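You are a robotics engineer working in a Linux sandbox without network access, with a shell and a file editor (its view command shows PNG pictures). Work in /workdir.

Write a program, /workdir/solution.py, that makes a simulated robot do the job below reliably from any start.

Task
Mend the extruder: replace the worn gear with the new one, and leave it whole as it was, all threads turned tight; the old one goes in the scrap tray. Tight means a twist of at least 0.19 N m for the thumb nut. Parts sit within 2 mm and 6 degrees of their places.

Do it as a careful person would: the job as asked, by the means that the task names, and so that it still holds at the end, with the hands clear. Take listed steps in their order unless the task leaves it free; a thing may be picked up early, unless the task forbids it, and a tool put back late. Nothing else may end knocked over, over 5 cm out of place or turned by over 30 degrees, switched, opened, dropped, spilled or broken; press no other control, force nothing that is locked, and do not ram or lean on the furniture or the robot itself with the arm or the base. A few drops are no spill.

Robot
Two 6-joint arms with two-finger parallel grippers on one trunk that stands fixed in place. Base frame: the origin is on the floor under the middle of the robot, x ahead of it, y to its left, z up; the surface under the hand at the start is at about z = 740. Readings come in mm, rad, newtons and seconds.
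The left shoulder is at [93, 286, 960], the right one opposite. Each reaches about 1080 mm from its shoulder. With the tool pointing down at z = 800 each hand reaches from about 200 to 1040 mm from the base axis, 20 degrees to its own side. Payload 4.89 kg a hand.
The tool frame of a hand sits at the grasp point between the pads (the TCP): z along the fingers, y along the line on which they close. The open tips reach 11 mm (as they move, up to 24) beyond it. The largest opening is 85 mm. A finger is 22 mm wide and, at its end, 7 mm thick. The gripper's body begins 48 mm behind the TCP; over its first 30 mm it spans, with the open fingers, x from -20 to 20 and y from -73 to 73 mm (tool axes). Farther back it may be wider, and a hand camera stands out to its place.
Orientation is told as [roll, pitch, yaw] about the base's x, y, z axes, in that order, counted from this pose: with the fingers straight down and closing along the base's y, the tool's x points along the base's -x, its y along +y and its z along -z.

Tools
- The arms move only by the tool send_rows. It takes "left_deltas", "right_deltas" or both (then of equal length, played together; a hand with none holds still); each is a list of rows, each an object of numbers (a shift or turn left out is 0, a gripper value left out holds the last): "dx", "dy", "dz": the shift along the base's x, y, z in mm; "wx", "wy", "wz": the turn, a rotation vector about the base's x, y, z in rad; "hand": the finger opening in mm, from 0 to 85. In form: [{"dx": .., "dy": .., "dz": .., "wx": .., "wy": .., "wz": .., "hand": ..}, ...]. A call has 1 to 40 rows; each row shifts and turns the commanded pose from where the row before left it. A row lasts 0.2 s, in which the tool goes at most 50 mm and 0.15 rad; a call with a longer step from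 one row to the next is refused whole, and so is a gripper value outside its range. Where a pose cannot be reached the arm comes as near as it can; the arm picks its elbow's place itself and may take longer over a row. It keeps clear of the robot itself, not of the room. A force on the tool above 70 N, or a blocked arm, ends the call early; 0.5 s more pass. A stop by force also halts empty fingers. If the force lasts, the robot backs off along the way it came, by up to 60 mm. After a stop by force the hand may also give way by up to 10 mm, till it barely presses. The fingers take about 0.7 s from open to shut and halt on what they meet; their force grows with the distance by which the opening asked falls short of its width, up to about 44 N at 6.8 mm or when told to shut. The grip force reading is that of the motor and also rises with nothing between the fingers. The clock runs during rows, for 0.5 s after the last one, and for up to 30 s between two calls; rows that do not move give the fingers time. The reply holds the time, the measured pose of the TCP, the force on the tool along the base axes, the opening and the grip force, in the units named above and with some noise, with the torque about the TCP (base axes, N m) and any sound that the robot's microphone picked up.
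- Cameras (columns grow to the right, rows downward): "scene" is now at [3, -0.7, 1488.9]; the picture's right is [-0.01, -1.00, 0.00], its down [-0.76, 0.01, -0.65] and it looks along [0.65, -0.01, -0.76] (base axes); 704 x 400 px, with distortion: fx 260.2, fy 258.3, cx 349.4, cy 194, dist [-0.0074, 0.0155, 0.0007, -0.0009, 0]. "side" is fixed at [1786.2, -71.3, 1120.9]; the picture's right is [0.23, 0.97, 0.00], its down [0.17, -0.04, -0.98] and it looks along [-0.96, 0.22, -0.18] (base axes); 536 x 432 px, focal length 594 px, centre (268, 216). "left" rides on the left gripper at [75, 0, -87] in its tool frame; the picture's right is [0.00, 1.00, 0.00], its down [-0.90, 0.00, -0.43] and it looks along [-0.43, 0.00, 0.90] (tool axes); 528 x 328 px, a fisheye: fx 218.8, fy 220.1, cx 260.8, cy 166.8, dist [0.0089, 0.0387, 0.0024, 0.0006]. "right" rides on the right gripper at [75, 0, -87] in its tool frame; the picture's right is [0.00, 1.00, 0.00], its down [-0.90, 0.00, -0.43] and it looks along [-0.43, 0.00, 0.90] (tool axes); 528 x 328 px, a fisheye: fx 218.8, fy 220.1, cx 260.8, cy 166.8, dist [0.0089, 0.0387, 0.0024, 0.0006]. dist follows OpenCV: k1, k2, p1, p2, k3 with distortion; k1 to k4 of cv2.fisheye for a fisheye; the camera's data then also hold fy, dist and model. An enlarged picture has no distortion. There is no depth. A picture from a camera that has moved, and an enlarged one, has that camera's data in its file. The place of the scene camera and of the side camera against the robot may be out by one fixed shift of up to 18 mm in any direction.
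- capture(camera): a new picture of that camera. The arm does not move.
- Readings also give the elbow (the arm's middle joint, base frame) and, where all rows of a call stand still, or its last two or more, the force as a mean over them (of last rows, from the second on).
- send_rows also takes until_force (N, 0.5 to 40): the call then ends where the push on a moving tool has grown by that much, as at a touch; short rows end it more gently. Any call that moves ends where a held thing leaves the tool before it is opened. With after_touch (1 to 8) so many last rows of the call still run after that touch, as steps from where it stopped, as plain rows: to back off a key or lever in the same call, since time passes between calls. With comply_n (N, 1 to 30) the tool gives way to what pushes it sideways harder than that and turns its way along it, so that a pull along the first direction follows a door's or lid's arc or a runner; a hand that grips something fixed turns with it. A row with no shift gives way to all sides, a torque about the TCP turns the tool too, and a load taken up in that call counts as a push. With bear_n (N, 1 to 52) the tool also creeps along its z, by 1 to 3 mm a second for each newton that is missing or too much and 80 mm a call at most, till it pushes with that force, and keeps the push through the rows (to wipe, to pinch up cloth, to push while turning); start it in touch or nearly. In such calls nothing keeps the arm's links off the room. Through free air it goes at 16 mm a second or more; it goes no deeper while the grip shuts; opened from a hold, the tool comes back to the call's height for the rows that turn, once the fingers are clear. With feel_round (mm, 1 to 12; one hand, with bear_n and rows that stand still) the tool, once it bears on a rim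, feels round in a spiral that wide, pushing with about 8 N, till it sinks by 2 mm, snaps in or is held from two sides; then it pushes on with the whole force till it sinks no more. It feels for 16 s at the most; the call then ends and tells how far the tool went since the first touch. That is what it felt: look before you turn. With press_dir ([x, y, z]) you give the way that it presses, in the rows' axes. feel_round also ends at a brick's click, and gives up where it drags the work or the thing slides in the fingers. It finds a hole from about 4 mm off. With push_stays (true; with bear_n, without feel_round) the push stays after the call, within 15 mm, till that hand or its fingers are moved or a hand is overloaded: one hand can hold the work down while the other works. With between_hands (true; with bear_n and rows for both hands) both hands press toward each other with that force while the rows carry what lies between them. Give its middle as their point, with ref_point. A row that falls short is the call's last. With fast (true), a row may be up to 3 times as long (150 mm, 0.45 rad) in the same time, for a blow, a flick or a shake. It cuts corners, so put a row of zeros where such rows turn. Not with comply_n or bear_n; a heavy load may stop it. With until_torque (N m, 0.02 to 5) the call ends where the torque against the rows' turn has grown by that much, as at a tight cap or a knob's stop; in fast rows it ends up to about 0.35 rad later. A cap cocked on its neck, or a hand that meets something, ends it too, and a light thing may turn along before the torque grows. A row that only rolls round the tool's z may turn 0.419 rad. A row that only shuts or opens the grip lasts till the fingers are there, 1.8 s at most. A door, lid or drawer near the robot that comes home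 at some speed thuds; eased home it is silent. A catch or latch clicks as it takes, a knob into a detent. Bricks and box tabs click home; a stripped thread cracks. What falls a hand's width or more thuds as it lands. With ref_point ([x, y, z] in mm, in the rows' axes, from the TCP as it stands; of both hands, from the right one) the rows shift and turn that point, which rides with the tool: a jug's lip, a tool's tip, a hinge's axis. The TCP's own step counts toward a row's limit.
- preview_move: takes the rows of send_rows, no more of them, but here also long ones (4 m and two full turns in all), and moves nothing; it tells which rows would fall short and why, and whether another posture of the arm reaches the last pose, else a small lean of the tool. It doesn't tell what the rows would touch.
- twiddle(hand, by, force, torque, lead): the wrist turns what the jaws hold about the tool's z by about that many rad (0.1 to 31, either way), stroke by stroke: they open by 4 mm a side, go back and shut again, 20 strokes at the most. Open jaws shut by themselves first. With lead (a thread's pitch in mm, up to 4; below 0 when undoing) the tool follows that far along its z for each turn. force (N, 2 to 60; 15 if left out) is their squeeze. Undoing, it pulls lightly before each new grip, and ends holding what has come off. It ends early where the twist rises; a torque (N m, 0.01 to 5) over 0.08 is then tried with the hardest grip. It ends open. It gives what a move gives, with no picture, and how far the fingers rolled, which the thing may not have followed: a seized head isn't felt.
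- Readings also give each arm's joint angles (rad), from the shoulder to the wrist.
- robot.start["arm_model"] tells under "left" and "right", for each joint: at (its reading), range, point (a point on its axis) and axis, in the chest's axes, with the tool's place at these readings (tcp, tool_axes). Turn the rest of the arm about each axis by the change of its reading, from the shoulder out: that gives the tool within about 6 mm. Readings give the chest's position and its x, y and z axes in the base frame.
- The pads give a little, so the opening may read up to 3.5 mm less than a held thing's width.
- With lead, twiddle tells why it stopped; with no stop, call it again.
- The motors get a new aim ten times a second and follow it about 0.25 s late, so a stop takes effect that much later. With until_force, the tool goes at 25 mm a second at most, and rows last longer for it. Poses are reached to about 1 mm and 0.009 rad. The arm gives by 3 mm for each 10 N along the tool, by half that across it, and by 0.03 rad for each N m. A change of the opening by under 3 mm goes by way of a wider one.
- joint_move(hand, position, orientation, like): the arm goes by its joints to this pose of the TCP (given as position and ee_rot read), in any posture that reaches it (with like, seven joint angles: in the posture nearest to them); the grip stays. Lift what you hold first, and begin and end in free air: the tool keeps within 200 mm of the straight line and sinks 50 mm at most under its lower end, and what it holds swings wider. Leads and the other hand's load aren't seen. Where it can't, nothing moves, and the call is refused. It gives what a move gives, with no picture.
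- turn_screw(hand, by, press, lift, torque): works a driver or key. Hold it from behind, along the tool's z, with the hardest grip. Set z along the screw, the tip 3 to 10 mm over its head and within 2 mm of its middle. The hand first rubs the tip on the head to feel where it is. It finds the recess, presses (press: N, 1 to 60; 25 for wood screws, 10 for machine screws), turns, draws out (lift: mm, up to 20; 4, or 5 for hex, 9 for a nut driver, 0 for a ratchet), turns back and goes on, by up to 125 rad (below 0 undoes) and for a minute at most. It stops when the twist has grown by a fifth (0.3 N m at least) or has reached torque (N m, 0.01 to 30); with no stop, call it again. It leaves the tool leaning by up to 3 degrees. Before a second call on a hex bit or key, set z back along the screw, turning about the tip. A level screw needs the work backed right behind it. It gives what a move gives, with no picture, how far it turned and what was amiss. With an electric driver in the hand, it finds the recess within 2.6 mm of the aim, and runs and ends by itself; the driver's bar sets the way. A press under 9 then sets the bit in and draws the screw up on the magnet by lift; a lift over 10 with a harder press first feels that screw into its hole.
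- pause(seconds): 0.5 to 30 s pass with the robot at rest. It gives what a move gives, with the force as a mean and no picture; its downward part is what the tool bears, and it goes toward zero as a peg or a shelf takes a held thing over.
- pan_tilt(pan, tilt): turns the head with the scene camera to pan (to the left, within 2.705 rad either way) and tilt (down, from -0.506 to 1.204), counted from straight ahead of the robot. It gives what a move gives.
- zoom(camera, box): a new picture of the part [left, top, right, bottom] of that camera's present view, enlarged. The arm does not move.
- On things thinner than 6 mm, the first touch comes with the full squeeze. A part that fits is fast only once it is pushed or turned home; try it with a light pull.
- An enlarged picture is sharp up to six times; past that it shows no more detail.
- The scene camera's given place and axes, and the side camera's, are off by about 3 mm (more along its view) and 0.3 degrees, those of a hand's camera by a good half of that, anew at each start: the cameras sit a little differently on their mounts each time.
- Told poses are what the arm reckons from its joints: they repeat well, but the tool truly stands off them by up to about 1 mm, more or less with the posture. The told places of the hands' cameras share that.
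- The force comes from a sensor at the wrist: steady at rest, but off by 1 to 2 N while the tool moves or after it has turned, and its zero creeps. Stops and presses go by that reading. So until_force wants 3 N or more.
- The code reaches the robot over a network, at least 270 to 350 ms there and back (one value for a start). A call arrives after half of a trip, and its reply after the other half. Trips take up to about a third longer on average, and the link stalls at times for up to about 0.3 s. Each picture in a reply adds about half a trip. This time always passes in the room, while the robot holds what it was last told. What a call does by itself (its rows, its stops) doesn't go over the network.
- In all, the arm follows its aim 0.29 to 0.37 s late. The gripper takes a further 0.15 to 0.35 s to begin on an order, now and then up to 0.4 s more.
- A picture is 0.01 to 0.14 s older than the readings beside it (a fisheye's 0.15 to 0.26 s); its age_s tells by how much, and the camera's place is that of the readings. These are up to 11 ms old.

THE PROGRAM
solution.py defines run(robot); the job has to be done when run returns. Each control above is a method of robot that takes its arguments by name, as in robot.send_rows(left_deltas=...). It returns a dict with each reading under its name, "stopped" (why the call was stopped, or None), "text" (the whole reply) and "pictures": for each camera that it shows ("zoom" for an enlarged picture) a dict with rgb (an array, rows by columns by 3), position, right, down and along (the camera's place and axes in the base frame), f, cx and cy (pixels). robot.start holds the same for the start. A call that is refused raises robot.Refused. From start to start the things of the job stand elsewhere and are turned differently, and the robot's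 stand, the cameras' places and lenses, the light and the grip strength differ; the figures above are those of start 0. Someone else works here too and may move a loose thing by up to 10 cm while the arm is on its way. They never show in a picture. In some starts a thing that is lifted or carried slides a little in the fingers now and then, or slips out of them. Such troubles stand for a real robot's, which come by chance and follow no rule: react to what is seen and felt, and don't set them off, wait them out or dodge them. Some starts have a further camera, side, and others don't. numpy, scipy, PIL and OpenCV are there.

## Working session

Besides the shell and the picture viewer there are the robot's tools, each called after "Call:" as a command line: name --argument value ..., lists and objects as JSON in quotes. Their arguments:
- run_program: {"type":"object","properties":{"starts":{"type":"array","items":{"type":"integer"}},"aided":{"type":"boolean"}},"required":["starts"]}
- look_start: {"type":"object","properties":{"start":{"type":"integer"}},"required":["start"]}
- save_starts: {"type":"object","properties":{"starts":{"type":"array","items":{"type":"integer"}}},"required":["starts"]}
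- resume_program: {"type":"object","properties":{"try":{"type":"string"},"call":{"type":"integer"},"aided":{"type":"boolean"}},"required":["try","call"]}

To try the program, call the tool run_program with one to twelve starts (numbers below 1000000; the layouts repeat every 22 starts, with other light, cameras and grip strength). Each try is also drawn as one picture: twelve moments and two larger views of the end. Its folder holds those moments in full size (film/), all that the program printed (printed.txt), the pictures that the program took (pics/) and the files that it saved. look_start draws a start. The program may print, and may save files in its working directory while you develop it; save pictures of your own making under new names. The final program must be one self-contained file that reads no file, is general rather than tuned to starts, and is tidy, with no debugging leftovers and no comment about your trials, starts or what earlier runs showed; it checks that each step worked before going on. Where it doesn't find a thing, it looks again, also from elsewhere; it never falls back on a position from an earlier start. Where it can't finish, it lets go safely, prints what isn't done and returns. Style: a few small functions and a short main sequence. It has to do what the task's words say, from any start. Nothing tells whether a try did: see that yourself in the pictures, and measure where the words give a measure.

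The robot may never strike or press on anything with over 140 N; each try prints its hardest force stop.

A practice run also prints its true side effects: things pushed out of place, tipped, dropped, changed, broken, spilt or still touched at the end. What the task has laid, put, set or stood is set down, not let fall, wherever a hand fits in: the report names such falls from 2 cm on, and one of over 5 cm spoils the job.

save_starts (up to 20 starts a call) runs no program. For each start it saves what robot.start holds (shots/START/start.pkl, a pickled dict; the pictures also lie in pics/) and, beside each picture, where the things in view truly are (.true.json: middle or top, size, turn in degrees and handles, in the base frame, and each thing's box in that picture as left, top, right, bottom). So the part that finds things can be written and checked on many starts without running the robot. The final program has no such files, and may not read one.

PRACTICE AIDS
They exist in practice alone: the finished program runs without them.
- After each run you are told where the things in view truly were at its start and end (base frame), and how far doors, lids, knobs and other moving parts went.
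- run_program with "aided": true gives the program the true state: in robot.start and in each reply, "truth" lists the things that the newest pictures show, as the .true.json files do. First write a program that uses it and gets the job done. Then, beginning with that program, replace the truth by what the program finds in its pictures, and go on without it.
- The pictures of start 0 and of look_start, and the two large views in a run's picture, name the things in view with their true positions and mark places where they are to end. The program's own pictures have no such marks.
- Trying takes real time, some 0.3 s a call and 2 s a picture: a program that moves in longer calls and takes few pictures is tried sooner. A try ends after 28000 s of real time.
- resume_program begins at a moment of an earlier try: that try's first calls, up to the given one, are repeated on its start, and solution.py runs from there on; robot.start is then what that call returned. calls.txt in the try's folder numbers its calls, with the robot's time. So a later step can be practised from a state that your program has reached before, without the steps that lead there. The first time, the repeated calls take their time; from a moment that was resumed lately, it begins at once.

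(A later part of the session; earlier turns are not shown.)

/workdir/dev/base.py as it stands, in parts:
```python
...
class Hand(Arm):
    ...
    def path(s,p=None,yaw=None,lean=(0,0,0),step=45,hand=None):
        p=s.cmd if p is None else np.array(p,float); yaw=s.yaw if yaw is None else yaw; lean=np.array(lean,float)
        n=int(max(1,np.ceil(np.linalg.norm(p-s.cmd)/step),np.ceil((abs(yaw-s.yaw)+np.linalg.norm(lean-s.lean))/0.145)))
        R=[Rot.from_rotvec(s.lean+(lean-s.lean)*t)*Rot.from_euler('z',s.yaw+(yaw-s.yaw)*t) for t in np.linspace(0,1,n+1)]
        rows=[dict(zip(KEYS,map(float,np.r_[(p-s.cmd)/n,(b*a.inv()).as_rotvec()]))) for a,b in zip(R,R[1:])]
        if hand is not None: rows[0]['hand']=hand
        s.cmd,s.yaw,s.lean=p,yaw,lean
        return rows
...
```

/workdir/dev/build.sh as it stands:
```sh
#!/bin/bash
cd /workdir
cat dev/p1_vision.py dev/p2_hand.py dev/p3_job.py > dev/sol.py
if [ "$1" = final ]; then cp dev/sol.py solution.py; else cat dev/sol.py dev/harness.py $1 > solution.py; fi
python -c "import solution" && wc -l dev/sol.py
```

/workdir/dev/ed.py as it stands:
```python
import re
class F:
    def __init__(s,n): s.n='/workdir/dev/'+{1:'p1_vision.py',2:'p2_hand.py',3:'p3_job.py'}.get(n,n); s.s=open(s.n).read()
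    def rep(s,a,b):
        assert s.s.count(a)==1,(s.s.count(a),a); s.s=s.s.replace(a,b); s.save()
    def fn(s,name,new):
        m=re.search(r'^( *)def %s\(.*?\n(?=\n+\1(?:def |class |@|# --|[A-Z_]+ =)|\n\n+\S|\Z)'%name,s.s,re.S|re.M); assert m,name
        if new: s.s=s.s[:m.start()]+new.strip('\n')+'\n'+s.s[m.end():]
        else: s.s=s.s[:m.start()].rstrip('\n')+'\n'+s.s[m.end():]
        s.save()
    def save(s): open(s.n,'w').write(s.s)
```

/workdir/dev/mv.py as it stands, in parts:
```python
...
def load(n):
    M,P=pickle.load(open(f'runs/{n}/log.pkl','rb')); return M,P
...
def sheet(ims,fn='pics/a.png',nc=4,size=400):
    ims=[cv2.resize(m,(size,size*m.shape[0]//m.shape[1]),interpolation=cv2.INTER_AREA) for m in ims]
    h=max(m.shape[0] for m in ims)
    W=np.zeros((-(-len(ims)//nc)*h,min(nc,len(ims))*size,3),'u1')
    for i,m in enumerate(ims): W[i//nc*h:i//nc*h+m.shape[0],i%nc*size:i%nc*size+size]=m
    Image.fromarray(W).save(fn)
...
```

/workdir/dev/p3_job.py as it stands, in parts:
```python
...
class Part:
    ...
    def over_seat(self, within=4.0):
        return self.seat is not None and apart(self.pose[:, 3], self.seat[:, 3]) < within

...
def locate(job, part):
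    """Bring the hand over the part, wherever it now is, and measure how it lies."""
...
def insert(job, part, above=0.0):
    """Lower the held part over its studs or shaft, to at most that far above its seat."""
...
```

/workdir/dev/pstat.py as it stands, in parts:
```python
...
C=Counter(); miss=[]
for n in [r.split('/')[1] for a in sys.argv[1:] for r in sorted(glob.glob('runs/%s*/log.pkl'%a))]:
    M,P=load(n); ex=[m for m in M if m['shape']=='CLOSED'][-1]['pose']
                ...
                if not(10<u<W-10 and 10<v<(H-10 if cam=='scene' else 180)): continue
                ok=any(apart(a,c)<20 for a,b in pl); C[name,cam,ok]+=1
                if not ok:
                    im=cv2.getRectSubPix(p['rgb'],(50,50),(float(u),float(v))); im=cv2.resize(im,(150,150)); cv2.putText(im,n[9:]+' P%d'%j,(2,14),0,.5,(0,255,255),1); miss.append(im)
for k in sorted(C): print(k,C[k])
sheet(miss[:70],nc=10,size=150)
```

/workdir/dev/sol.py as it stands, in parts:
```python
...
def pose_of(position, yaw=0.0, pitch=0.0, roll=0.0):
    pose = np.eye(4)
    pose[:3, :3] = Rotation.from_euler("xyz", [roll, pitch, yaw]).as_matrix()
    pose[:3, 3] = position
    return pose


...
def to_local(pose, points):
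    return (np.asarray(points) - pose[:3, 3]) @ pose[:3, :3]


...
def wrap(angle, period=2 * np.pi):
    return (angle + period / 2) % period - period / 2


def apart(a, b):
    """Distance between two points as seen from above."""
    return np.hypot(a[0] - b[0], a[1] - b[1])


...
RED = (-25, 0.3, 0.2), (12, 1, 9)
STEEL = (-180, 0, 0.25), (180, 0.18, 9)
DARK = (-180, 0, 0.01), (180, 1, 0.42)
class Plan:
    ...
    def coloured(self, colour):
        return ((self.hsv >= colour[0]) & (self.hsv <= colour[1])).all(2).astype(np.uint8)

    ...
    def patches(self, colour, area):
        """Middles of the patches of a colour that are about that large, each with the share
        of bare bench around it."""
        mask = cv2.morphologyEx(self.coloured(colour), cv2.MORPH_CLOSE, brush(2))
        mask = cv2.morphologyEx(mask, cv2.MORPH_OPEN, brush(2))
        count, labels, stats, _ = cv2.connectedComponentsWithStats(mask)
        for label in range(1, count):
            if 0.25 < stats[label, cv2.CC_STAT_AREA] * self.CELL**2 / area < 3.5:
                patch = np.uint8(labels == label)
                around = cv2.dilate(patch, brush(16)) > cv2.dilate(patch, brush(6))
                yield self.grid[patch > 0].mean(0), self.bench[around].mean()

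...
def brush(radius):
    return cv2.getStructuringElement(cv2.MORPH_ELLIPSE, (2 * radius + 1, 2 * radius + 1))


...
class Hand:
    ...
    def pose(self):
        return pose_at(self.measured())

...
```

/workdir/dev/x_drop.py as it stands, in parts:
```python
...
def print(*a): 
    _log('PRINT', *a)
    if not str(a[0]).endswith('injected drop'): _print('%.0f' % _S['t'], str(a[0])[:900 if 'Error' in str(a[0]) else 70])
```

View /workdir/pics/a.png

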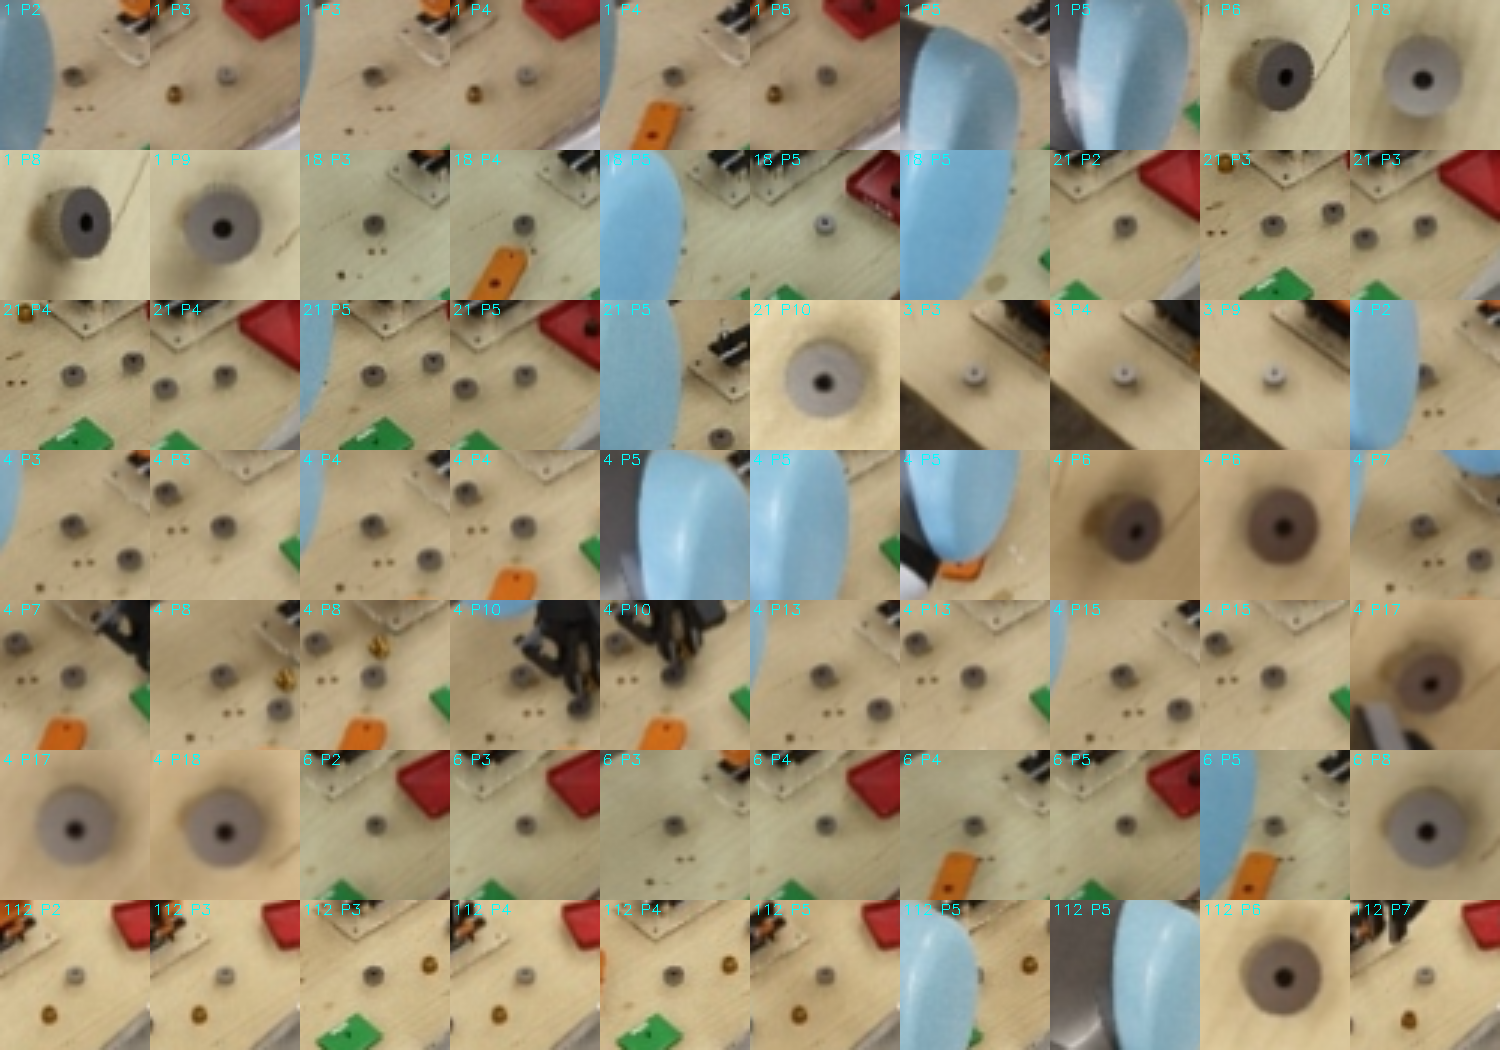

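```bash
cd /workdir/dev; python - <<'E'
from ed import F
f=F(1)
f.rep('STEEL = (-180, 0, 0.25), (180, 0.18, 9)','STEEL = (-180, 0, 0.15), (180, 0.42, 9)')
f.rep('''        mask = cv2.morphologyEx(self.coloured(colour), cv2.MORPH_CLOSE, brush(2))''','''        mask = cv2.morphologyEx(self.coloured(colour) * (1 - self.bench), cv2.MORPH_CLOSE, brush(2))''')
f=F('pstat.py')
f.rep("C[name,cam,ok]+=1\n","""C[name,cam,ok]+=1
                if ok:
                    last=np.add(c,[60,60,0]); o=sorted((apart(a,last)/800-b,apart(a,c)) for a,b in pl if apart(a,mid)<(430 if b>.4 else 120))
                    C[name,cam,10+min([i for i,x in enumerate(o) if x[1]<20]+[9])]+=1
""")
f.rep("for k in sorted(C): print(k,C[k])","for k in sorted({k[:2] for k in C}): print(*k,{j[2]:C[j] for j in sorted(C) if j[:2]==k})")
f.rep("sheet(miss[:70],nc=10,size=150)","sheet(miss[:60],nc=12,size=110)")
E
./build.sh dev/x_drop.py; cd ..; python dev/pstat.py 016 017
```

```text
1156 dev/sol.py
extruder cover hand {True: 29, 10: 29}
extruder cover scene {False: 11, True: 28, 10: 28}
new gear hand {True: 29, 10: 28, 11: 1}
new gear scene {False: 2, True: 77, 10: 76, 11: 1}
thumb nut hand {False: 2, True: 90, 10: 80, 11: 10}
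thumb nut scene {False: 24, True: 110, 10: 97, 11: 13}
worn gear hand {True: 14, 11: 1, 14: 1, 19: 12}
worn gear scene {True: 27, 10: 1, 19: 26}
```

View /workdir/pics/a.png

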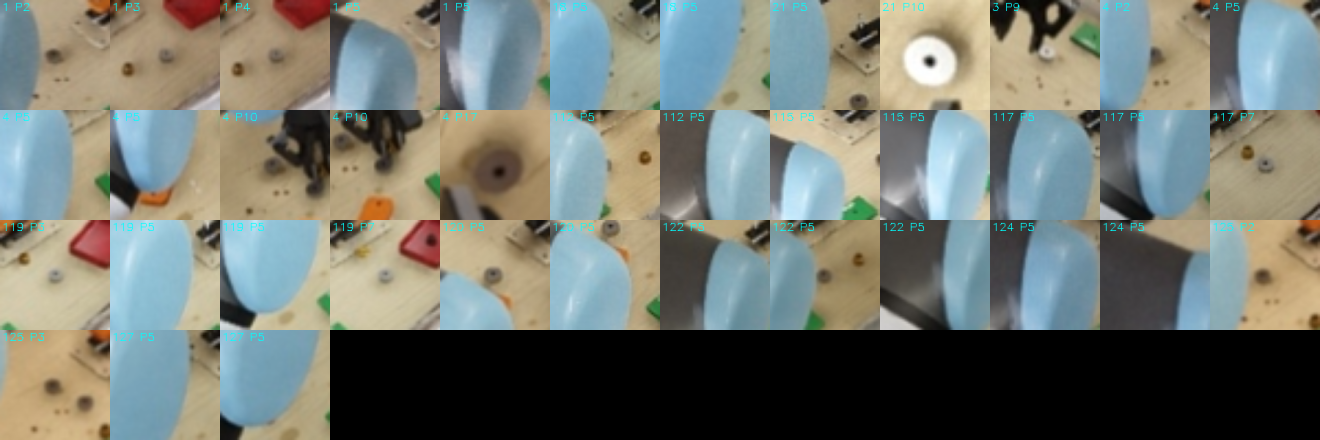

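```bash
cd /workdir/dev; python - <<'E'
from ed import F
f=F(3)
f.rep('''                  if apart(place, middle) < (430 if bench > 0.4 else 120)]''','''                  if apart(place, middle) < (430 if bench > 0.4 else 120) or in_tray(job, place)]''')
f.rep('''    if job.tray.pose is not None and in_tray(job, point):''','''    if in_tray(job, point):''')
f.fn('in_tray','''
def in_tray(job, point):
    tray = job.tray.pose
    return tray is not None and (np.abs(to_local(tray, point)) < [48, 36, 12]).all()
''')
f.rep('''    if not part.over_seat():
        locate(job, job.tray)
        if in_tray(job, part.pose[:3, 3]):
            return True
        locate(job, part)
''','''    locate(job, job.tray)
    if in_tray(job, part.pose[:3, 3]):
        return True
    locate(job, part)
''')
E
./build.sh dev/x_drop.py
```

```text
1156 dev/sol.py
```

Call:
run_program --starts '[140,143,148,152,132,135,141,142,145,149]' --aided true

```text
start 140: the program ran to its end; ended at 805 s after 339 calls; force stops 0; side effects: none; picture: runs/018_start140/film.png
truly, at the start (base frame, mm): new gear middle [631.0, 240.0, 749.0], turned -43.0 degrees; extruder cover middle [831.0, 180.0, 804.0], turned 135.0 degrees; thumb nut middle [861.0, 150.0, 817.0], turned 135.0 degrees; thumb nut middle [800.0, 211.0, 817.0], turned 135.0 degrees; scrap top [878.0, 31.0, 744.0], turned 13.0 degrees; leaflet middle [601.0, -58.0, 873.0], turned 132.0 degrees; spare part holder middle [583.0, 187.0, 750.0], turned 135.0 degrees
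truly, at the end (base frame, mm): new gear middle [831.0, 180.0, 787.0], turned -159.0 degrees; extruder cover middle [830.0, 180.0, 804.0], turned 135.0 degrees; thumb nut middle [861.0, 150.0, 817.0], turned -129.0 degrees; thumb nut middle [800.0, 211.0, 817.0], turned -58.0 degrees; worn gear middle [879.0, 31.0, 753.0], turned 73.0 degrees; scrap top [878.0, 31.0, 744.0], turned 13.0 degrees; green cloth middle [487.0, -629.0, 903.0], its own corners [[723.0, -645.0, 905.0], [482.0, -403.0, 903.0], [262.0, -610.0, 905.0], [503.0, -853.0, 903.0]], 100% lying open; spare part holder middle [583.0, 187.0, 750.0], turned 135.0 degrees; leaflet middle [541.0, -98.0, 873.0], turned 143.0 degrees
111 near thumb nut: stopped in row 13 (left hand): the held thing left the
352 new gear: nothing bears it there
438 cover: it is no longer where it was
798 The extruder is mended.

start 143: the program ran to its end; ended at 401 s after 165 calls; force stops 0; side effects: none; picture: runs/018_start143/film.png
truly, at the start (base frame, mm): new gear middle [548.0, 193.0, 749.0], turned -29.0 degrees; extruder cover middle [866.0, 145.0, 804.0], turned 135.0 degrees; thumb nut middle [897.0, 115.0, 817.0], turned 135.0 degrees; thumb nut middle [836.0, 175.0, 817.0], turned 135.0 degrees; scrap top [936.0, -58.0, 744.0], turned -162.0 degrees; leaflet middle [639.0, -84.0, 873.0], turned 136.0 degrees; spare part holder middle [619.0, 152.0, 750.0], turned 135.0 degrees
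truly, at the end (base frame, mm): new gear middle [548.0, 193.0, 749.0], turned -29.0 degrees; extruder cover middle [704.0, 237.0, 745.0], turned 180.0 degrees; thumb nut middle [732.0, 113.0, 747.0], turned -54.0 degrees; thumb nut middle [784.0, 61.0, 747.0], turned -76.0 degrees; worn gear middle [866.0, 145.0, 787.0], turned 143.0 degrees; scrap top [936.0, -58.0, 744.0], turned -162.0 degrees; green cloth middle [522.0, -664.0, 903.0], its own corners [[758.0, -681.0, 905.0], [517.0, -438.0, 903.0], [297.0, -645.0, 905.0], [539.0, -888.0, 903.0]], 100% lying open; leaflet middle [621.0, -115.0, 873.0], turned 128.0 degrees
396 Stopped, because the worn gear was not found. Not done: scrap the worn

start 148: the program ran to its end; ended at 701 s after 298 calls; force stops 0; side effects: none; picture: runs/018_start148/film.png
truly, at the start (base frame, mm): new gear middle [638.0, 178.0, 749.0], turned 133.0 degrees; extruder cover middle [795.0, 74.0, 804.0], turned 135.0 degrees; thumb nut middle [826.0, 44.0, 817.0], turned 135.0 degrees; thumb nut middle [765.0, 105.0, 817.0], turned 135.0 degrees; worn gear middle [795.0, 74.0, 787.0], turned 135.0 degrees; scrap top [814.0, -106.0, 744.0], turned 146.0 degrees; leaflet middle [555.0, -144.0, 873.0], turned 133.0 degrees; scrap tray middle [814.0, -106.0, 751.0], turned 146.0 degrees; spare part holder middle [548.0, 81.0, 750.0], turned 135.0 degrees
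truly, at the end (base frame, mm): new gear middle [795.0, 74.0, 787.0], turned -161.0 degrees; extruder cover middle [795.0, 74.0, 804.0], turned 135.0 degrees; thumb nut middle [826.0, 44.0, 817.0], turned -74.0 degrees; thumb nut middle [765.0, 105.0, 817.0], turned -85.0 degrees; worn gear middle [813.0, -105.0, 753.0], turned 63.0 degrees; scrap top [814.0, -106.0, 744.0], turned 146.0 degrees; green cloth middle [452.0, -735.0, 903.0], its own corners [[688.0, -752.0, 905.0], [446.0, -509.0, 903.0], [227.0, -716.0, 905.0], [468.0, -959.0, 903.0]], 100% lying open; leaflet middle [555.0, -144.0, 873.0], turned 133.0 degrees
693 The extruder is mended.

start 152: the program ran to its end; ended at 425 s after 185 calls; force stops 0; side effects: none; picture: runs/018_start152/film.png
truly, at the start (base frame, mm): new gear middle [701.0, 128.0, 749.0], turned 135.0 degrees; extruder cover middle [831.0, 110.0, 804.0], turned 135.0 degrees; thumb nut middle [861.0, 79.0, 817.0], turned 135.0 degrees; thumb nut middle [800.0, 140.0, 817.0], turned 135.0 degrees; worn gear middle [831.0, 110.0, 787.0], turned 135.0 degrees; scrap top [828.0, -34.0, 744.0], turned 120.0 degrees; leaflet middle [578.0, -121.0, 873.0], turned 135.0 degrees; spare part holder middle [583.0, 117.0, 750.0], turned 135.0 degrees
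truly, at the end (base frame, mm): new gear middle [701.0, 128.0, 749.0], turned 135.0 degrees; extruder cover middle [623.0, 231.0, 745.0], turned 170.0 degrees; thumb nut middle [713.0, 199.0, 747.0], turned -46.0 degrees; thumb nut middle [731.0, 43.0, 747.0], turned -62.0 degrees; worn gear middle [831.0, 110.0, 787.0], turned 129.0 degrees; scrap top [828.0, -34.0, 744.0], turned 120.0 degrees; green cloth middle [487.0, -699.0, 903.0], its own corners [[723.0, -716.0, 905.0], [482.0, -473.0, 903.0], [262.0, -681.0, 905.0], [503.0, -924.0, 903.0]], 100% lying open; leaflet middle [578.0, -121.0, 873.0], turned 135.0 degrees
236 cover: stopped in row 11 (left hand): the held thing left the tool; th
355 worn gear: it is no longer where it was
420 Stopped, because the worn gear was not found. Not done: scrap the worn

start 132: the simulator could not run this start; take another

start 135: the program ran to its end; ended at 722 s after 321 calls; force stops 0; side effects: none; picture: runs/018_start135/film.png
truly, at the start (base frame, mm): new gear middle [649.0, -59.0, 758.0], turned -12.0 degrees; extruder cover middle [704.0, -53.0, 804.0], turned -135.0 degrees; thumb nut middle [734.0, -22.0, 817.0], turned -135.0 degrees; thumb nut middle [673.0, -83.0, 817.0], turned -135.0 degrees; worn gear middle [704.0, -53.0, 787.0], turned -135.0 degrees; scrap top [839.0, 45.0, 744.0], turned 151.0 degrees; spare part holder middle [697.0, -300.0, 750.0], turned -135.0 degrees; leaflet middle [915.0, -282.0, 873.0], turned -133.0 degrees; scrap tray middle [839.0, 45.0, 751.0], turned 151.0 degrees
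truly, at the end (base frame, mm): new gear middle [703.0, -53.0, 787.0], turned 2.0 degrees; extruder cover middle [704.0, -52.0, 804.0], turned -135.0 degrees; thumb nut middle [734.0, -22.0, 817.0], turned -117.0 degrees; thumb nut middle [673.0, -83.0, 817.0], turned 1.0 degrees; worn gear middle [838.0, 46.0, 753.0], turned -107.0 degrees; scrap top [839.0, 45.0, 744.0], turned 151.0 degrees; spare part holder middle [697.0, -300.0, 750.0], turned -135.0 degrees
395 far thumb nut: it is no longer where it was
404 far thumb nut: it is no longer where it was
424 far thumb nut: it has shifted in the fingers
584 near thumb nut: it is no longer where it was
715 The extruder is mended.

start 141: the program ran to its end; ended at 329 s after 137 calls; force stops 0; side effects: none; picture: runs/018_start141/film.png
truly, at the start (base frame, mm): new gear middle [729.0, 57.0, 749.0], turned 165.0 degrees; extruder cover middle [795.0, 74.0, 804.0], turned 135.0 degrees; thumb nut middle [826.0, 44.0, 817.0], turned 135.0 degrees; thumb nut middle [765.0, 105.0, 817.0], turned 135.0 degrees; scrap top [774.0, -84.0, 744.0], turned -32.0 degrees; leaflet middle [543.0, -138.0, 873.0], turned 137.0 degrees; spare part holder middle [548.0, 81.0, 750.0], turned 135.0 degrees; scrap tray middle [774.0, -84.0, 751.0], turned -32.0 degrees
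truly, at the end (base frame, mm): new gear middle [729.0, 57.0, 749.0], turned 165.0 degrees; extruder cover middle [593.0, 197.0, 745.0], turned 170.0 degrees; thumb nut middle [690.0, 176.0, 747.0], turned -54.0 degrees; thumb nut middle [687.0, 0.0, 747.0], turned -63.0 degrees; worn gear middle [795.0, 74.0, 787.0], turned 140.0 degrees; scrap top [774.0, -84.0, 744.0], turned -32.0 degrees; green cloth middle [452.0, -735.0, 903.0], its own corners [[688.0, -752.0, 905.0], [446.0, -509.0, 903.0], [227.0, -716.0, 905.0], [468.0, -959.0, 903.0]], 100% lying open; leaflet middle [543.0, -138.0, 873.0], turned 137.0 degrees
323 Stopped, because the worn gear was not found. Not done: scrap the worn

start 142: the program ran to its end; ended at 444 s after 160 calls; force stops 0; side effects: none; picture: runs/018_start142/film.png
truly, at the start (base frame, mm): new gear middle [706.0, -32.0, 749.0], turned -77.0 degrees; extruder cover middle [831.0, -32.0, 804.0], turned 135.0 degrees; thumb nut middle [861.0, -62.0, 817.0], turned 135.0 degrees; thumb nut middle [800.0, -1.0, 817.0], turned 135.0 degrees; worn gear middle [831.0, -32.0, 787.0], turned 135.0 degrees; scrap top [805.0, -195.0, 744.0], turned 136.0 degrees; leaflet middle [600.0, -264.0, 873.0], turned 134.0 degrees; spare part holder middle [583.0, -25.0, 750.0], turned 135.0 degrees; scrap tray middle [805.0, -195.0, 751.0], turned 136.0 degrees
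truly, at the end (base frame, mm): new gear middle [706.0, -32.0, 749.0], turned -77.0 degrees; extruder cover middle [629.0, 74.0, 745.0], turned 160.0 degrees; thumb nut middle [718.0, 64.0, 747.0], turned -137.0 degrees; thumb nut middle [718.0, -101.0, 747.0], turned -64.0 degrees; worn gear middle [831.0, -32.0, 787.0], turned 143.0 degrees; scrap top [805.0, -195.0, 744.0], turned 136.0 degrees; leaflet middle [592.0, -274.0, 873.0], turned 132.0 degrees
439 Stopped, because the worn gear was not found. Not done: scrap the worn

start 145: the program ran to its end; ended at 659 s after 271 calls; force stops 0; side effects: none; picture: runs/018_start145/film.png
truly, at the start (base frame, mm): new gear middle [635.0, 276.0, 749.0], turned 178.0 degrees; extruder cover middle [831.0, 180.0, 804.0], turned 135.0 degrees; thumb nut middle [861.0, 150.0, 817.0], turned 135.0 degrees; thumb nut middle [800.0, 211.0, 817.0], turned 135.0 degrees; worn gear middle [831.0, 180.0, 787.0], turned 135.0 degrees; scrap top [691.0, 135.0, 744.0], turned -43.0 degrees; leaflet middle [595.0, -56.0, 873.0], turned 135.0 degrees; spare part holder middle [583.0, 187.0, 750.0], turned 135.0 degrees; scrap tray middle [691.0, 135.0, 751.0], turned -43.0 degrees
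truly, at the end (base frame, mm): new gear middle [831.0, 180.0, 787.0], turned -155.0 degrees; extruder cover middle [831.0, 180.0, 804.0], turned 135.0 degrees; thumb nut middle [861.0, 150.0, 817.0], turned -62.0 degrees; thumb nut middle [800.0, 211.0, 817.0], turned -84.0 degrees; worn gear middle [691.0, 136.0, 753.0], turned 77.0 degrees; scrap top [691.0, 135.0, 744.0], turned -43.0 degrees; green cloth middle [487.0, -629.0, 903.0], its own corners [[723.0, -645.0, 905.0], [482.0, -403.0, 903.0], [262.0, -610.0, 905.0], [503.0, -853.0, 903.0]], 100% lying open; spare part holder middle [583.0, 187.0, 750.0], turned 135.0 degrees
653 The extruder is mended.

start 149: the program ran to its end; ended at 957 s after 430 calls; force stops 0; side effects: none; picture: runs/018_start149/film.png
truly, at the start (base frame, mm): new gear middle [589.0, -16.0, 749.0], turned 166.0 degrees; extruder cover middle [795.0, 74.0, 804.0], turned 135.0 degrees; thumb nut middle [826.0, 44.0, 817.0], turned 135.0 degrees; thumb nut middle [765.0, 105.0, 817.0], turned 135.0 degrees; worn gear middle [795.0, 74.0, 787.0], turned 135.0 degrees; scrap top [761.0, -75.0, 744.0], turned 58.0 degrees; leaflet middle [560.0, -162.0, 873.0], turned 135.0 degrees; spare part holder middle [548.0, 81.0, 750.0], turned 135.0 degrees
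truly, at the end (base frame, mm): new gear middle [761.0, 238.0, 749.0], turned 91.0 degrees; extruder cover middle [591.0, 196.0, 745.0], turned 170.0 degrees; thumb nut middle [692.0, 178.0, 747.0], turned -54.0 degrees; thumb nut middle [691.0, 12.0, 747.0], turned -64.0 degrees; worn gear middle [795.0, 74.0, 787.0], turned 150.0 degrees; scrap top [761.0, -75.0, 744.0], turned 58.0 degrees; green cloth middle [452.0, -735.0, 903.0], its own corners [[688.0, -752.0, 905.0], [446.0, -509.0, 903.0], [227.0, -716.0, 905.0], [468.0, -959.0, 903.0]], 100% lying open; leaflet middle [560.0, -162.0, 873.0], turned 135.0 degrees
355 new gear: it does not go down into its place
398 new gear: it does not go down into its place
441 new gear: it does not go down into its place
484 new gear: it does not go down into its place
528 new gear: it does not go down into its place
571 new gear: it does not go down into its place
625 new gear: it does not go down into its place
667 new gear: it does not go down into its place
721 new gear: it does not go down into its place
764 new gear: it does not go down into its place
818 new gear: it does not go down into its place
846 new gear: stopped in row 12 (left hand): the held thing left the tool;
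884 new gear: it does not go down into its place
913 new gear: stopped in row 8 (left hand): the held thing left the tool; 
950 Stopped, because a step went wrong too often. Not done: put on the new
```

```bash
cd /workdir; python dev/lg.py 018_start141 "LOAD worn" 1000 | cut -c1-150| head -50; cat > dev/leaf.py <<'E'
import sys; sys.path.insert(0,'dev')
from mv import *
for n in [r.split('/')[1] for a in sys.argv[1:] for r in sorted(glob.glob('runs/%s*/log.pkl'%a))]:
    M,P=load(n); last={}
    for m in M:
        for t in m['truth'] or []:
            if t['name'] in ('leaflet','scrap tray','spare part holder'):
                o=last.get(t['name'])
                if o and np.abs(np.subtract(o[1],t['centre'])).max()>2: print(n,t['name'],o,m['t'],t['centre'])
                last[t['name']]=(m['t'],t['centre'])
E
python dev/leaf.py 016 017 018
```

```text
 255.9 LOAD worn gear [-0.26 0. -25.5] tilt 0.2/-45 yaw -44.0
 255.9 INJECT worn gear 2
 258.9 #102 n8 [790.4 39.0 867.9] y0.515 F -1 1 0 w 23.9 g 0.1 
 260.4 #103 n1 h8.0 [790.5 39.1 868.0] y0.515 F -1 1 0 w 8.1 g 0.1 
 260.4 PRINT worn gear: injected drop
 260.4 > free_hand worn gear
 261.6 #104 n1 h8.0 [790.5 39.1 868.0] y0.515 F 0 1 0 w 8.1 g 0.0 
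 263.2 #105 n1 h20.1 [790.4 39.1 868.0] y0.515 F 0 1 1 w 20.0 g 0.1 
 264.8 #106 n3 [790.6 39.5 888.7] y0.515 F 0 1 0 w 20.0 g 0.1 
 266.3 #107 n3 [790.5 39.5 888.4] y0.515 F 0 0 0 w 20.0 g 0.1 
 266.3 M20 GEAR q 0.54 [819.23 57.38 759.02] tilt 113.0/-132 yaw 46.8 
 266.3 P5
 270.2 #110 n7 [690.1 178.0 867.9] y-0.171 F -1 2 0 w 20.0 g 0.1 
 270.2 M21 GEAR q 0.42 [686.78 182.05 750.99] tilt 103.9/140 yaw -37.6 
 273.6 #112 n7 [840.9 30.1 867.8] y-0.311 F -1 3 0 w 20.0 g 0.0 
 273.6 M22 GEAR q 0.53 [823.35 27.74 747.31] tilt 98.4/-131 yaw 49.2 
 273.6 M23 GEAR q 0.51 [825.15 25.51 750.92] tilt 99.5/-140 yaw 40.0 
 278.5 #114 n13 [790.9 39.3 867.7] y1.18 F 1 0 0 w 20.0 g 0.0 
 278.5 M24 GEAR q 0.52 [814.55 63.53 757.95] tilt 114.8/-131 yaw 48.1 
 278.5 P6
 283.2 #117 n11 [790.2 38.4 867.9] y-1.813 F -2 6 0 w 20.0 g 0.1 
 283.2 M25 GEAR q 0.54 [790.96 27.97 751.28] tilt 107.3/46 yaw -133.9 
 287.6 #119 n13 [680.4 129.0 1029.9] y-0.241 F -1 3 0 w 20.0 g 0.0 
 287.6 P7
 290.9 #121 n9 [680.5 128.9 1029.8] y1.955 F 0 -2 0 w 20.0 g 0.0 
 290.9 P8
 295.1 #123 n14 [679.9 128.9 1030.0] y-2.443 F -2 7 0 w 20.0 g 0.0 
 295.1 P9
 299.9 #125 n16 [727.3 -102.7 866.9] y-0.501 F -1 3 0 w 20.0 g 0.0 
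 299.9 M26 GEAR q 0.56 [723.36 -91.67 746.68] tilt 91.2/-122 yaw 56.3 
 305.9 #127 n20 [480.1 420.6 1100.6] y-0.002 F -1 1 0 w 20.0 g 0.1 
 305.9 P10
 309.8 #129 n12 [691.2 177.3 868.3] y1.333 F 0 -1 -1 w 20.0 g 0.1 
 309.8 M27 GEAR q 0.40 [706.06 207.41 751.14] tilt 110.1/-142 yaw 38.2 
 313.2 #131 n7 [842.1 31.0 867.9] y1.194 F 0 -1 0 w 20.0 g 0.0 
 313.2 M28 GEAR q 0.50 [830.39 56.49 745.58] tilt 107.4/-137 yaw 42.8 
 313.2 M29 GEAR q 0.51 [828.4 52.68 758.54] tilt 108.1/-134 yaw 46.3 
 319.3 #133 n18 [883.5 -189.7 868.3] [-0.002 -0.501 -0.511] F -1 5 -1 w 20.0 g 0.0 
 319.3 M30 GEAR q 0.45 [964.38 -243.34 748.16] tilt 106.6/-137 yaw 41.7 
 319.3 > free_hand worn gear
 321.4 #135 n1 h20.1 [883.5 -189.7 868.3] [-0.001 -0.501 -0.509] F -1 5 0 w 20.0 g 0.0 
 323.0 #136 n3 [883.5 -189.7 868.3] [-0.001 -0.501 -0.509] F -1 5 0 w 20.0 g 0.1 
 323.0 PRINT Stopped because the worn gear was not found. Not done: scrap the worn gear put on the new gear put on the cover put on the far nut put on
 328.7 #137 n23 [481.4 420.6 1099.7] y-0.004 F -1 3 0 w 20.0 g 0.0 

017_start112 leaflet (257.9, [684.0, -146.0, 873.0]) 257.9 [1016.0, -476.0, 873.0]
017_start112 leaflet (257.9, [1016.0, -476.0, 873.0]) 268.0 [684.0, -146.0, 873.0]
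017_start112 leaflet (268.0, [684.0, -146.0, 873.0]) 268.0 [1016.0, -476.0, 873.0]
017_start112 leaflet (268.0, [1016.0, -476.0, 873.0]) 268.0 [684.0, -146.0, 873.0]
017_start112 leaflet (593.3, [684.0, -146.0, 873.0]) 593.3 [1016.0, -476.0, 873.0]
017_start112 leaflet (593.3, [1016.0, -476.0, 873.0]) 593.3 [684.0, -146.0, 873.0]
018_start140 leaflet (331.7, [601.0, -58.0, 873.0]) 402.7 [541.0, -97.0, 873.0]
018_start142 leaflet (389.0, [600.0, -264.0, 873.0]) 389.0 [980.0, -653.0, 873.0]
018_start142 leaflet (389.0, [980.0, -653.0, 873.0]) 389.0 [600.0, -264.0, 873.0]
018_start142 leaflet (389.0, [600.0, -264.0, 873.0]) 389.0 [980.0, -653.0, 873.0]
018_start142 leaflet (389.0, [980.0, -653.0, 873.0]) 394.0 [600.0, -264.0, 873.0]
018_start142 leaflet (394.0, [600.0, -264.0, 873.0]) 402.7 [599.0, -268.0, 873.0]
018_start142 leaflet (402.7, [599.0, -268.0, 873.0]) 402.7 [980.0, -653.0, 873.0]
018_start142 leaflet (402.7, [980.0, -653.0, 873.0]) 420.1 [599.0, -268.0, 873.0]
018_start142 leaflet (420.1, [599.0, -268.0, 873.0]) 423.1 [592.0, -274.0, 873.0]
018_start143 leaflet (302.2, [639.0, -84.0, 873.0]) 302.2 [1016.0, -476.0, 873.0]
018_start143 leaflet (302.2, [1016.0, -476.0, 873.0]) 313.5 [639.0, -84.0, 873.0]
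018_start143 leaflet (332.3, [639.0, -84.0, 873.0]) 337.1 [636.0, -96.0, 873.0]
018_start143 leaflet (337.1, [636.0, -96.0, 873.0]) 337.1 [1016.0, -476.0, 873.0]
018_start143 leaflet (337.1, [1016.0, -476.0, 873.0]) 339.5 [636.0, -96.0, 873.0]
018_start143 leaflet (339.5, [636.0, -96.0, 873.0]) 339.5 [1016.0, -476.0, 873.0]
018_start143 leaflet (339.5, [1016.0, -476.0, 873.0]) 343.5 [636.0, -96.0, 873.0]
018_start143 leaflet (343.5, [636.0, -96.0, 873.0]) 348.2 [629.0, -103.0, 873.0]
018_start143 leaflet (348.2, [629.0, -103.0, 873.0]) 348.2 [1016.0, -476.0, 873.0]
018_start143 leaflet (348.2, [1016.0, -476.0, 873.0]) 353.6 [626.0, -114.0, 873.0]
018_start143 leaflet (353.6, [626.0, -114.0, 873.0]) 353.6 [1016.0, -476.0, 873.0]
018_start143 leaflet (353.6, [1016.0, -476.0, 873.0]) 361.4 [621.0, -115.0, 873.0]
018_start143 leaflet (361.4, [621.0, -115.0, 873.0]) 361.4 [1016.0, -476.0, 873.0]
018_start143 leaflet (361.4, [1016.0, -476.0, 873.0]) 370.9 [621.0, -115.0, 873.0]
018_start152 leaflet (249.5, [578.0, -121.0, 873.0]) 249.5 [980.0, -512.0, 873.0]
018_start152 leaflet (249.5, [980.0, -512.0, 873.0]) 255.1 [578.0, -121.0, 873.0]
```

```bash
cd /workdir; sed -i "s/if o and np.abs(np.subtract(o\[1\],t\['centre'\])).max()>2: print/if o and np.abs(np.subtract(o[1],t['centre'])).max()>250: continue\n                if o and np.abs(np.subtract(o[1],t['centre'])).max()>2: print/" dev/leaf.py; python dev/lg.py 018_start140 322 404 "#.* n[0-9][0-9]|clear|PRINT|choose|POSE|INJ" | cut -c1-130; python dev/lg.py 018_start143 325 362 "#|P[0-9]" | cut -c1-100
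```

```text
 324.9 POSE new gear [624.62 231.62 749.7] tilt 90.0/-129 yaw -44.4  TRUE new gear [624.0 231.0 750.0] yaw -40.0 tilt 90
 324.9 < choose_grip [0.89 0. 4.]
 331.7 #146 n13 [621.5 228.4 793.9] y0.879 F -2 2 1 w 29.6 g 0.1 
 331.7 POSE new gear [624.51 231.29 749.7] tilt 90.0/-130 yaw -120.3  TRUE new gear [624.0 231.0 750.0] yaw -40.0 tilt 90
 337.0 < clear_spot [757.41 62.5 740.]
 346.6 #151 n40 [757.0 63.3 780.6] [0.014 1.0 -2.085] F 7 -6 -1 w 19.5 g 31.2 | the left forearm leant on something up to 9 N
 351.6 #153 n14 uf=4 [762.7 65.9 767.4] [0.051 0.997 -2.047] F 0 0 -1 w 19.5 g 31.1 | the left wrist leant on something up to 42 N
 351.6 PRINT new gear: nothing bears it there
 352.7 < clear_spot [959.41 212.5 740.]
 356.8 #156 n39 [783.6 86.2 853.3] [0.0 1.0 -1.56] F 0 0 -1 w 19.5 g 31.4 | the left wrist leant on something up to 45 N | hardest
 365.8 #157 n40 uf=4 [769.1 138.5 832.7] [0.114 0.899 -1.091] F -1 1 0 w 19.5 g 31.3 | hardest press of base trunk or arm so far: 
 368.7 #158 n40 uf=4 [766.7 150.0 827.6] [0.139 0.874 -0.972] F 0 0 0 w 19.5 g 31.2 | hardest press of base trunk or arm so far: 7
 370.1 #159 n40 uf=4 [765.2 152.2 826.9] [0.14 0.873 -0.951] F 0 0 0 w 19.5 g 31.7 | hardest press of base trunk or arm so far: 73
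 371.3 < clear_spot [737.41 48.5 740.]
 373.6 #162 n22 [763.8 153.7 859.8] [0.143 0.86 -0.949] F 0 0 0 w 19.5 g 31.2 | hardest press of base trunk or arm so far: 73 N
 382.6 #163 n40 uf=4 [752.1 97.6 804.1] [0.07 0.935 -1.555] F 1 -1 0 w 19.5 g 31.5 | hardest press of base trunk or arm so far: 73
 390.9 #164 n36 uf=4 [750.5 50.5 768.0] [0.059 0.996 -2.028] F 0 -2 0 w 19.5 g 31.5 STOP stopped in row 36 (left hand): the arm wa
 402.7 #169 n22 [758.5 61.8 867.7] y-0.309 F -4 2 0 w 31.7 g 0.2 | hardest press of base trunk or arm so far: 77 N | stops so far:
 402.7 POSE new gear [752.93 51.88 749.] yaw -14.3  TRUE new gear [752.0 52.0 749.0] yaw 136.0 tilt 0
 402.7 < choose_grip [5.93 0. 0.]
 325.1 #132 n18 [746.2 186.8 1029.5] y-2.342 F -1 5 4 w 19.9 g 0.0 
 325.1 P9
 332.3 #134 n28 [826.7 157.5 868.4] y1.34 F 0 0 -1 w 19.9 g 0.1 
 337.1 #136 n9 [772.7 -146.7 868.3] y0.976 F 1 0 0 w 19.9 g 0.2 
 339.5 #138 n14 [784.4 -138.4 868.1] [-0.005 -0.033 0.86] F -1 0 0 w 19.9 g 0.1 
 339.5 P10
 343.5 #141 n9 [855.7 -20.0 868.4] y1.131 F -1 0 -1 w 19.9 g 0.0 
 348.2 #143 n15 [773.2 -179.8 868.8] [0.0 -0.119 -0.557] F 1 5 5 w 19.6 g 0.0 
 348.2 P11
 353.6 #146 n14 [756.7 -166.6 868.1] y0.944 F 0 0 0 w 19.9 g 0.1 
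 353.6 P12
 361.4 #149 n27 [771.6 -179.4 868.1] [-0.003 -0.503 -2.059] F -1 6 3 w 19.9 g 0.1 
```

View /workdir/runs/018_start140/film.png

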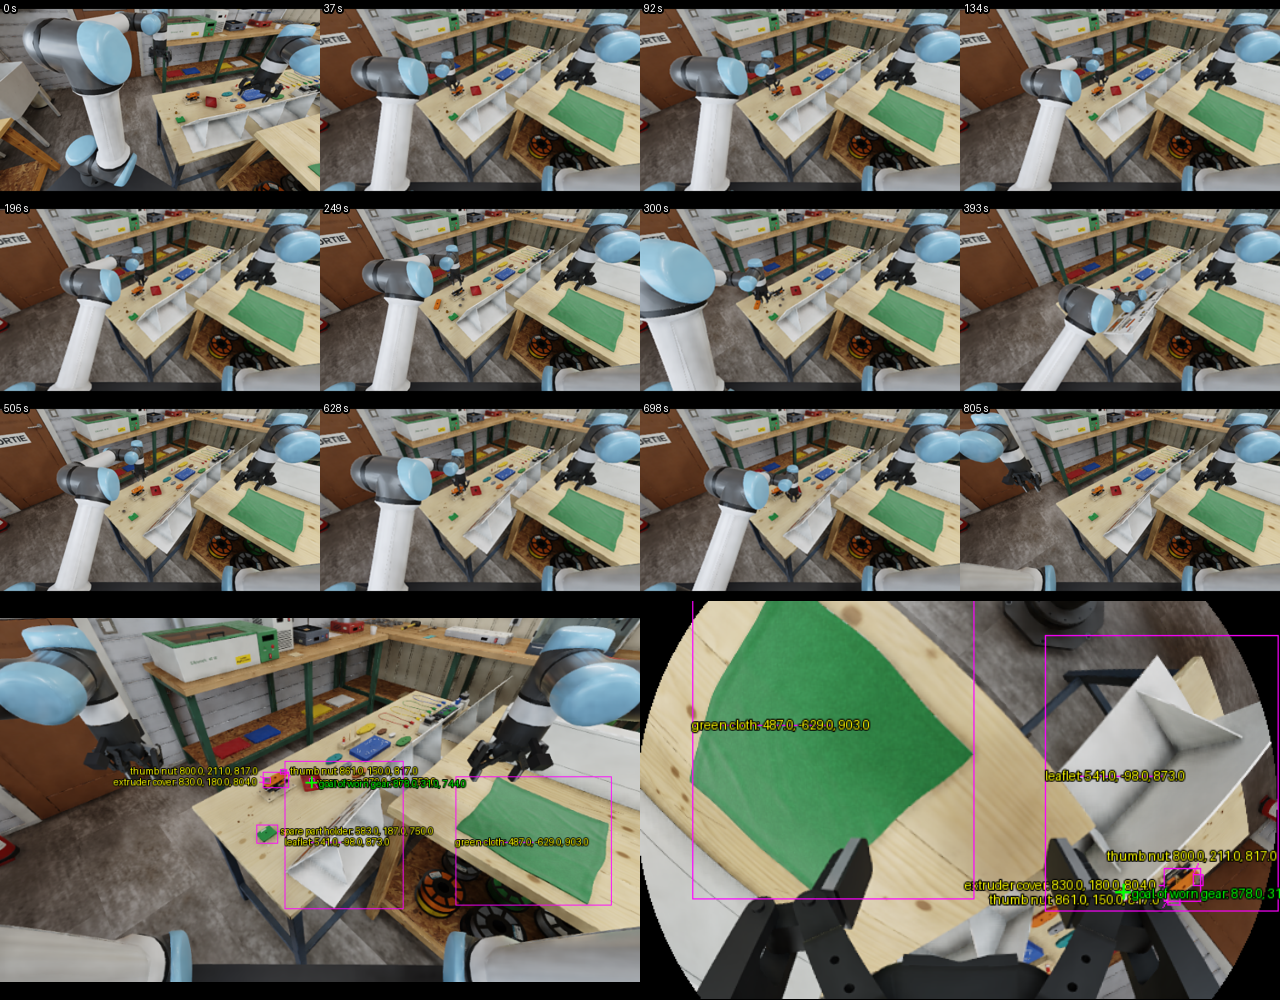

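```bash
cd /workdir; cat dev/tab.py | head -12; dev/py <<'E'
import json
from collections import defaultdict
D=defaultdict(list)
for s in range(22):
    T={}
    for f in glob.glob(f'shots/{s}/**/*.true.json',recursive=True):
        j=json.load(open(f)); j=j if isinstance(j,list) else j.get('things',j)
        for t in j:
            if 'centre' in t: T[t['name'],tuple(t['centre'])]=t
    c=[t for t in T.values() if t['name']=='extruder cover'][0]; E=pose_of(c['centre'],np.radians(c['yaw']))
    for t in T.values():
        l=to_local(E,t['centre'])
        if np.hypot(*l[:2])<800: D[t['name']].append(np.r_[l[:2],t['centre'][2]-740,t.get('size',[0,0,0])[:3],wrap(t['yaw']-c['yaw'],360)])
    print(s,c['yaw'],to_local(E,[60,420,0])[:2].round(),end='; ')
print()
for k,v in D.items():
    v=np.array(v)
    if v[:,2].max()>18 or k in('new gear','scrap tray','spare part holder'): print(k,len(v),v.min(0).round(),v.max(0).round())
print([t for t in T.values() if t['name']=='leaflet'][0])
E
```

```text
import json,glob,pickle,os,sys
import numpy as np
def truth(s):
    T={}
    for c in ['scene','left','right','side']:
        f=f'shots/{s}/pics/000_{c}.true.json'
        if not os.path.exists(f): continue
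        for t in json.load(open(f))['things']:
            k=(t['name'],tuple(t.get('centre',t.get('top'))))
            T[k]=t
    return list(T.values())
if __name__=='__main__':
0 135.0 [714. 325.]; 1 135.0 [815. 276.]; 2 135.0 [764. 375.]; 3 -135.0 [ 121. -790.]; 4 135.0 [764. 375.]; 5 135.0 [815. 276.]; 6 135.0 [764. 226.]; 7 135.0 [764. 226.]; 8 135.0 [715. 375.]; 9 135.0 [764. 275.]; 10 135.0 [865. 226.]; 11 135.0 [764. 375.]; 12 135.0 [764. 275.]; 13 135.0 [715. 375.]; 14 135.0 [764. 226.]; 15 135.0 [815. 276.]; 16 135.0 [764. 275.]; 17 135.0 [764. 275.]; 18 135.0 [814. 226.]; 19 135.0 [764. 326.]; 20 135.0 [764. 326.]; 21 135.0 [765. 426.]; 
new gear 22 [ -98.  -36.    9.   20.   20.   18. -178.] [259. 213.  18.  20.  20.  18. 159.]
extruder cover 22 [  0.   0.  64. 108.  38.  11.   0.] [  0.   0.  64. 108.  38.  11.   0.]
thumb nut 44 [-44.  -1.  77.  26.  26.  14.   0.] [44.  1. 77. 26. 26. 14.  0.]
worn gear 19 [ 0.  0. 47. 20. 20. 18.  0.] [ 0.  0. 47. 20. 20. 18.  0.]
leaflet 23 [-545.  311.  133.  420.  193.  265.   -3.] [ 62. 342. 133. 420. 193. 265.   3.]
spare part holder 22 [ 85. 170.  10.  60.  48.  20.  -8.] [180. 184.  10.  60.  48.  20.   5.]
scrap tray 14 [-199.   26.   11.  110.   85.   22. -178.] [ 67. 144.  11. 110.  85.  22.  93.]
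{'name': 'leaflet', 'centre': [722.0, -111.0, 873.0], 'size': [420.0, 193.0, 265.0], 'yaw': 133.0, 'tilt': 0, 'foot_top_z': [740.0, 1005.0], 'box': [-2, 89, 179, 313]}
```

```bash
cd /workdir; dev/py <<'E'
M,P=load('018_start141'); M2,P2=load('018_start135')
ims=[pic(P[i])['rgb'] for i in (7,8)]+[pic(P2[1])['rgb']]
ims.append(np.array(Image.open('start0/pics/000_side.png').convert('RGB'))[60:400])
sheet(ims,nc=2,size=600)
E
```

```text
(no output)
```

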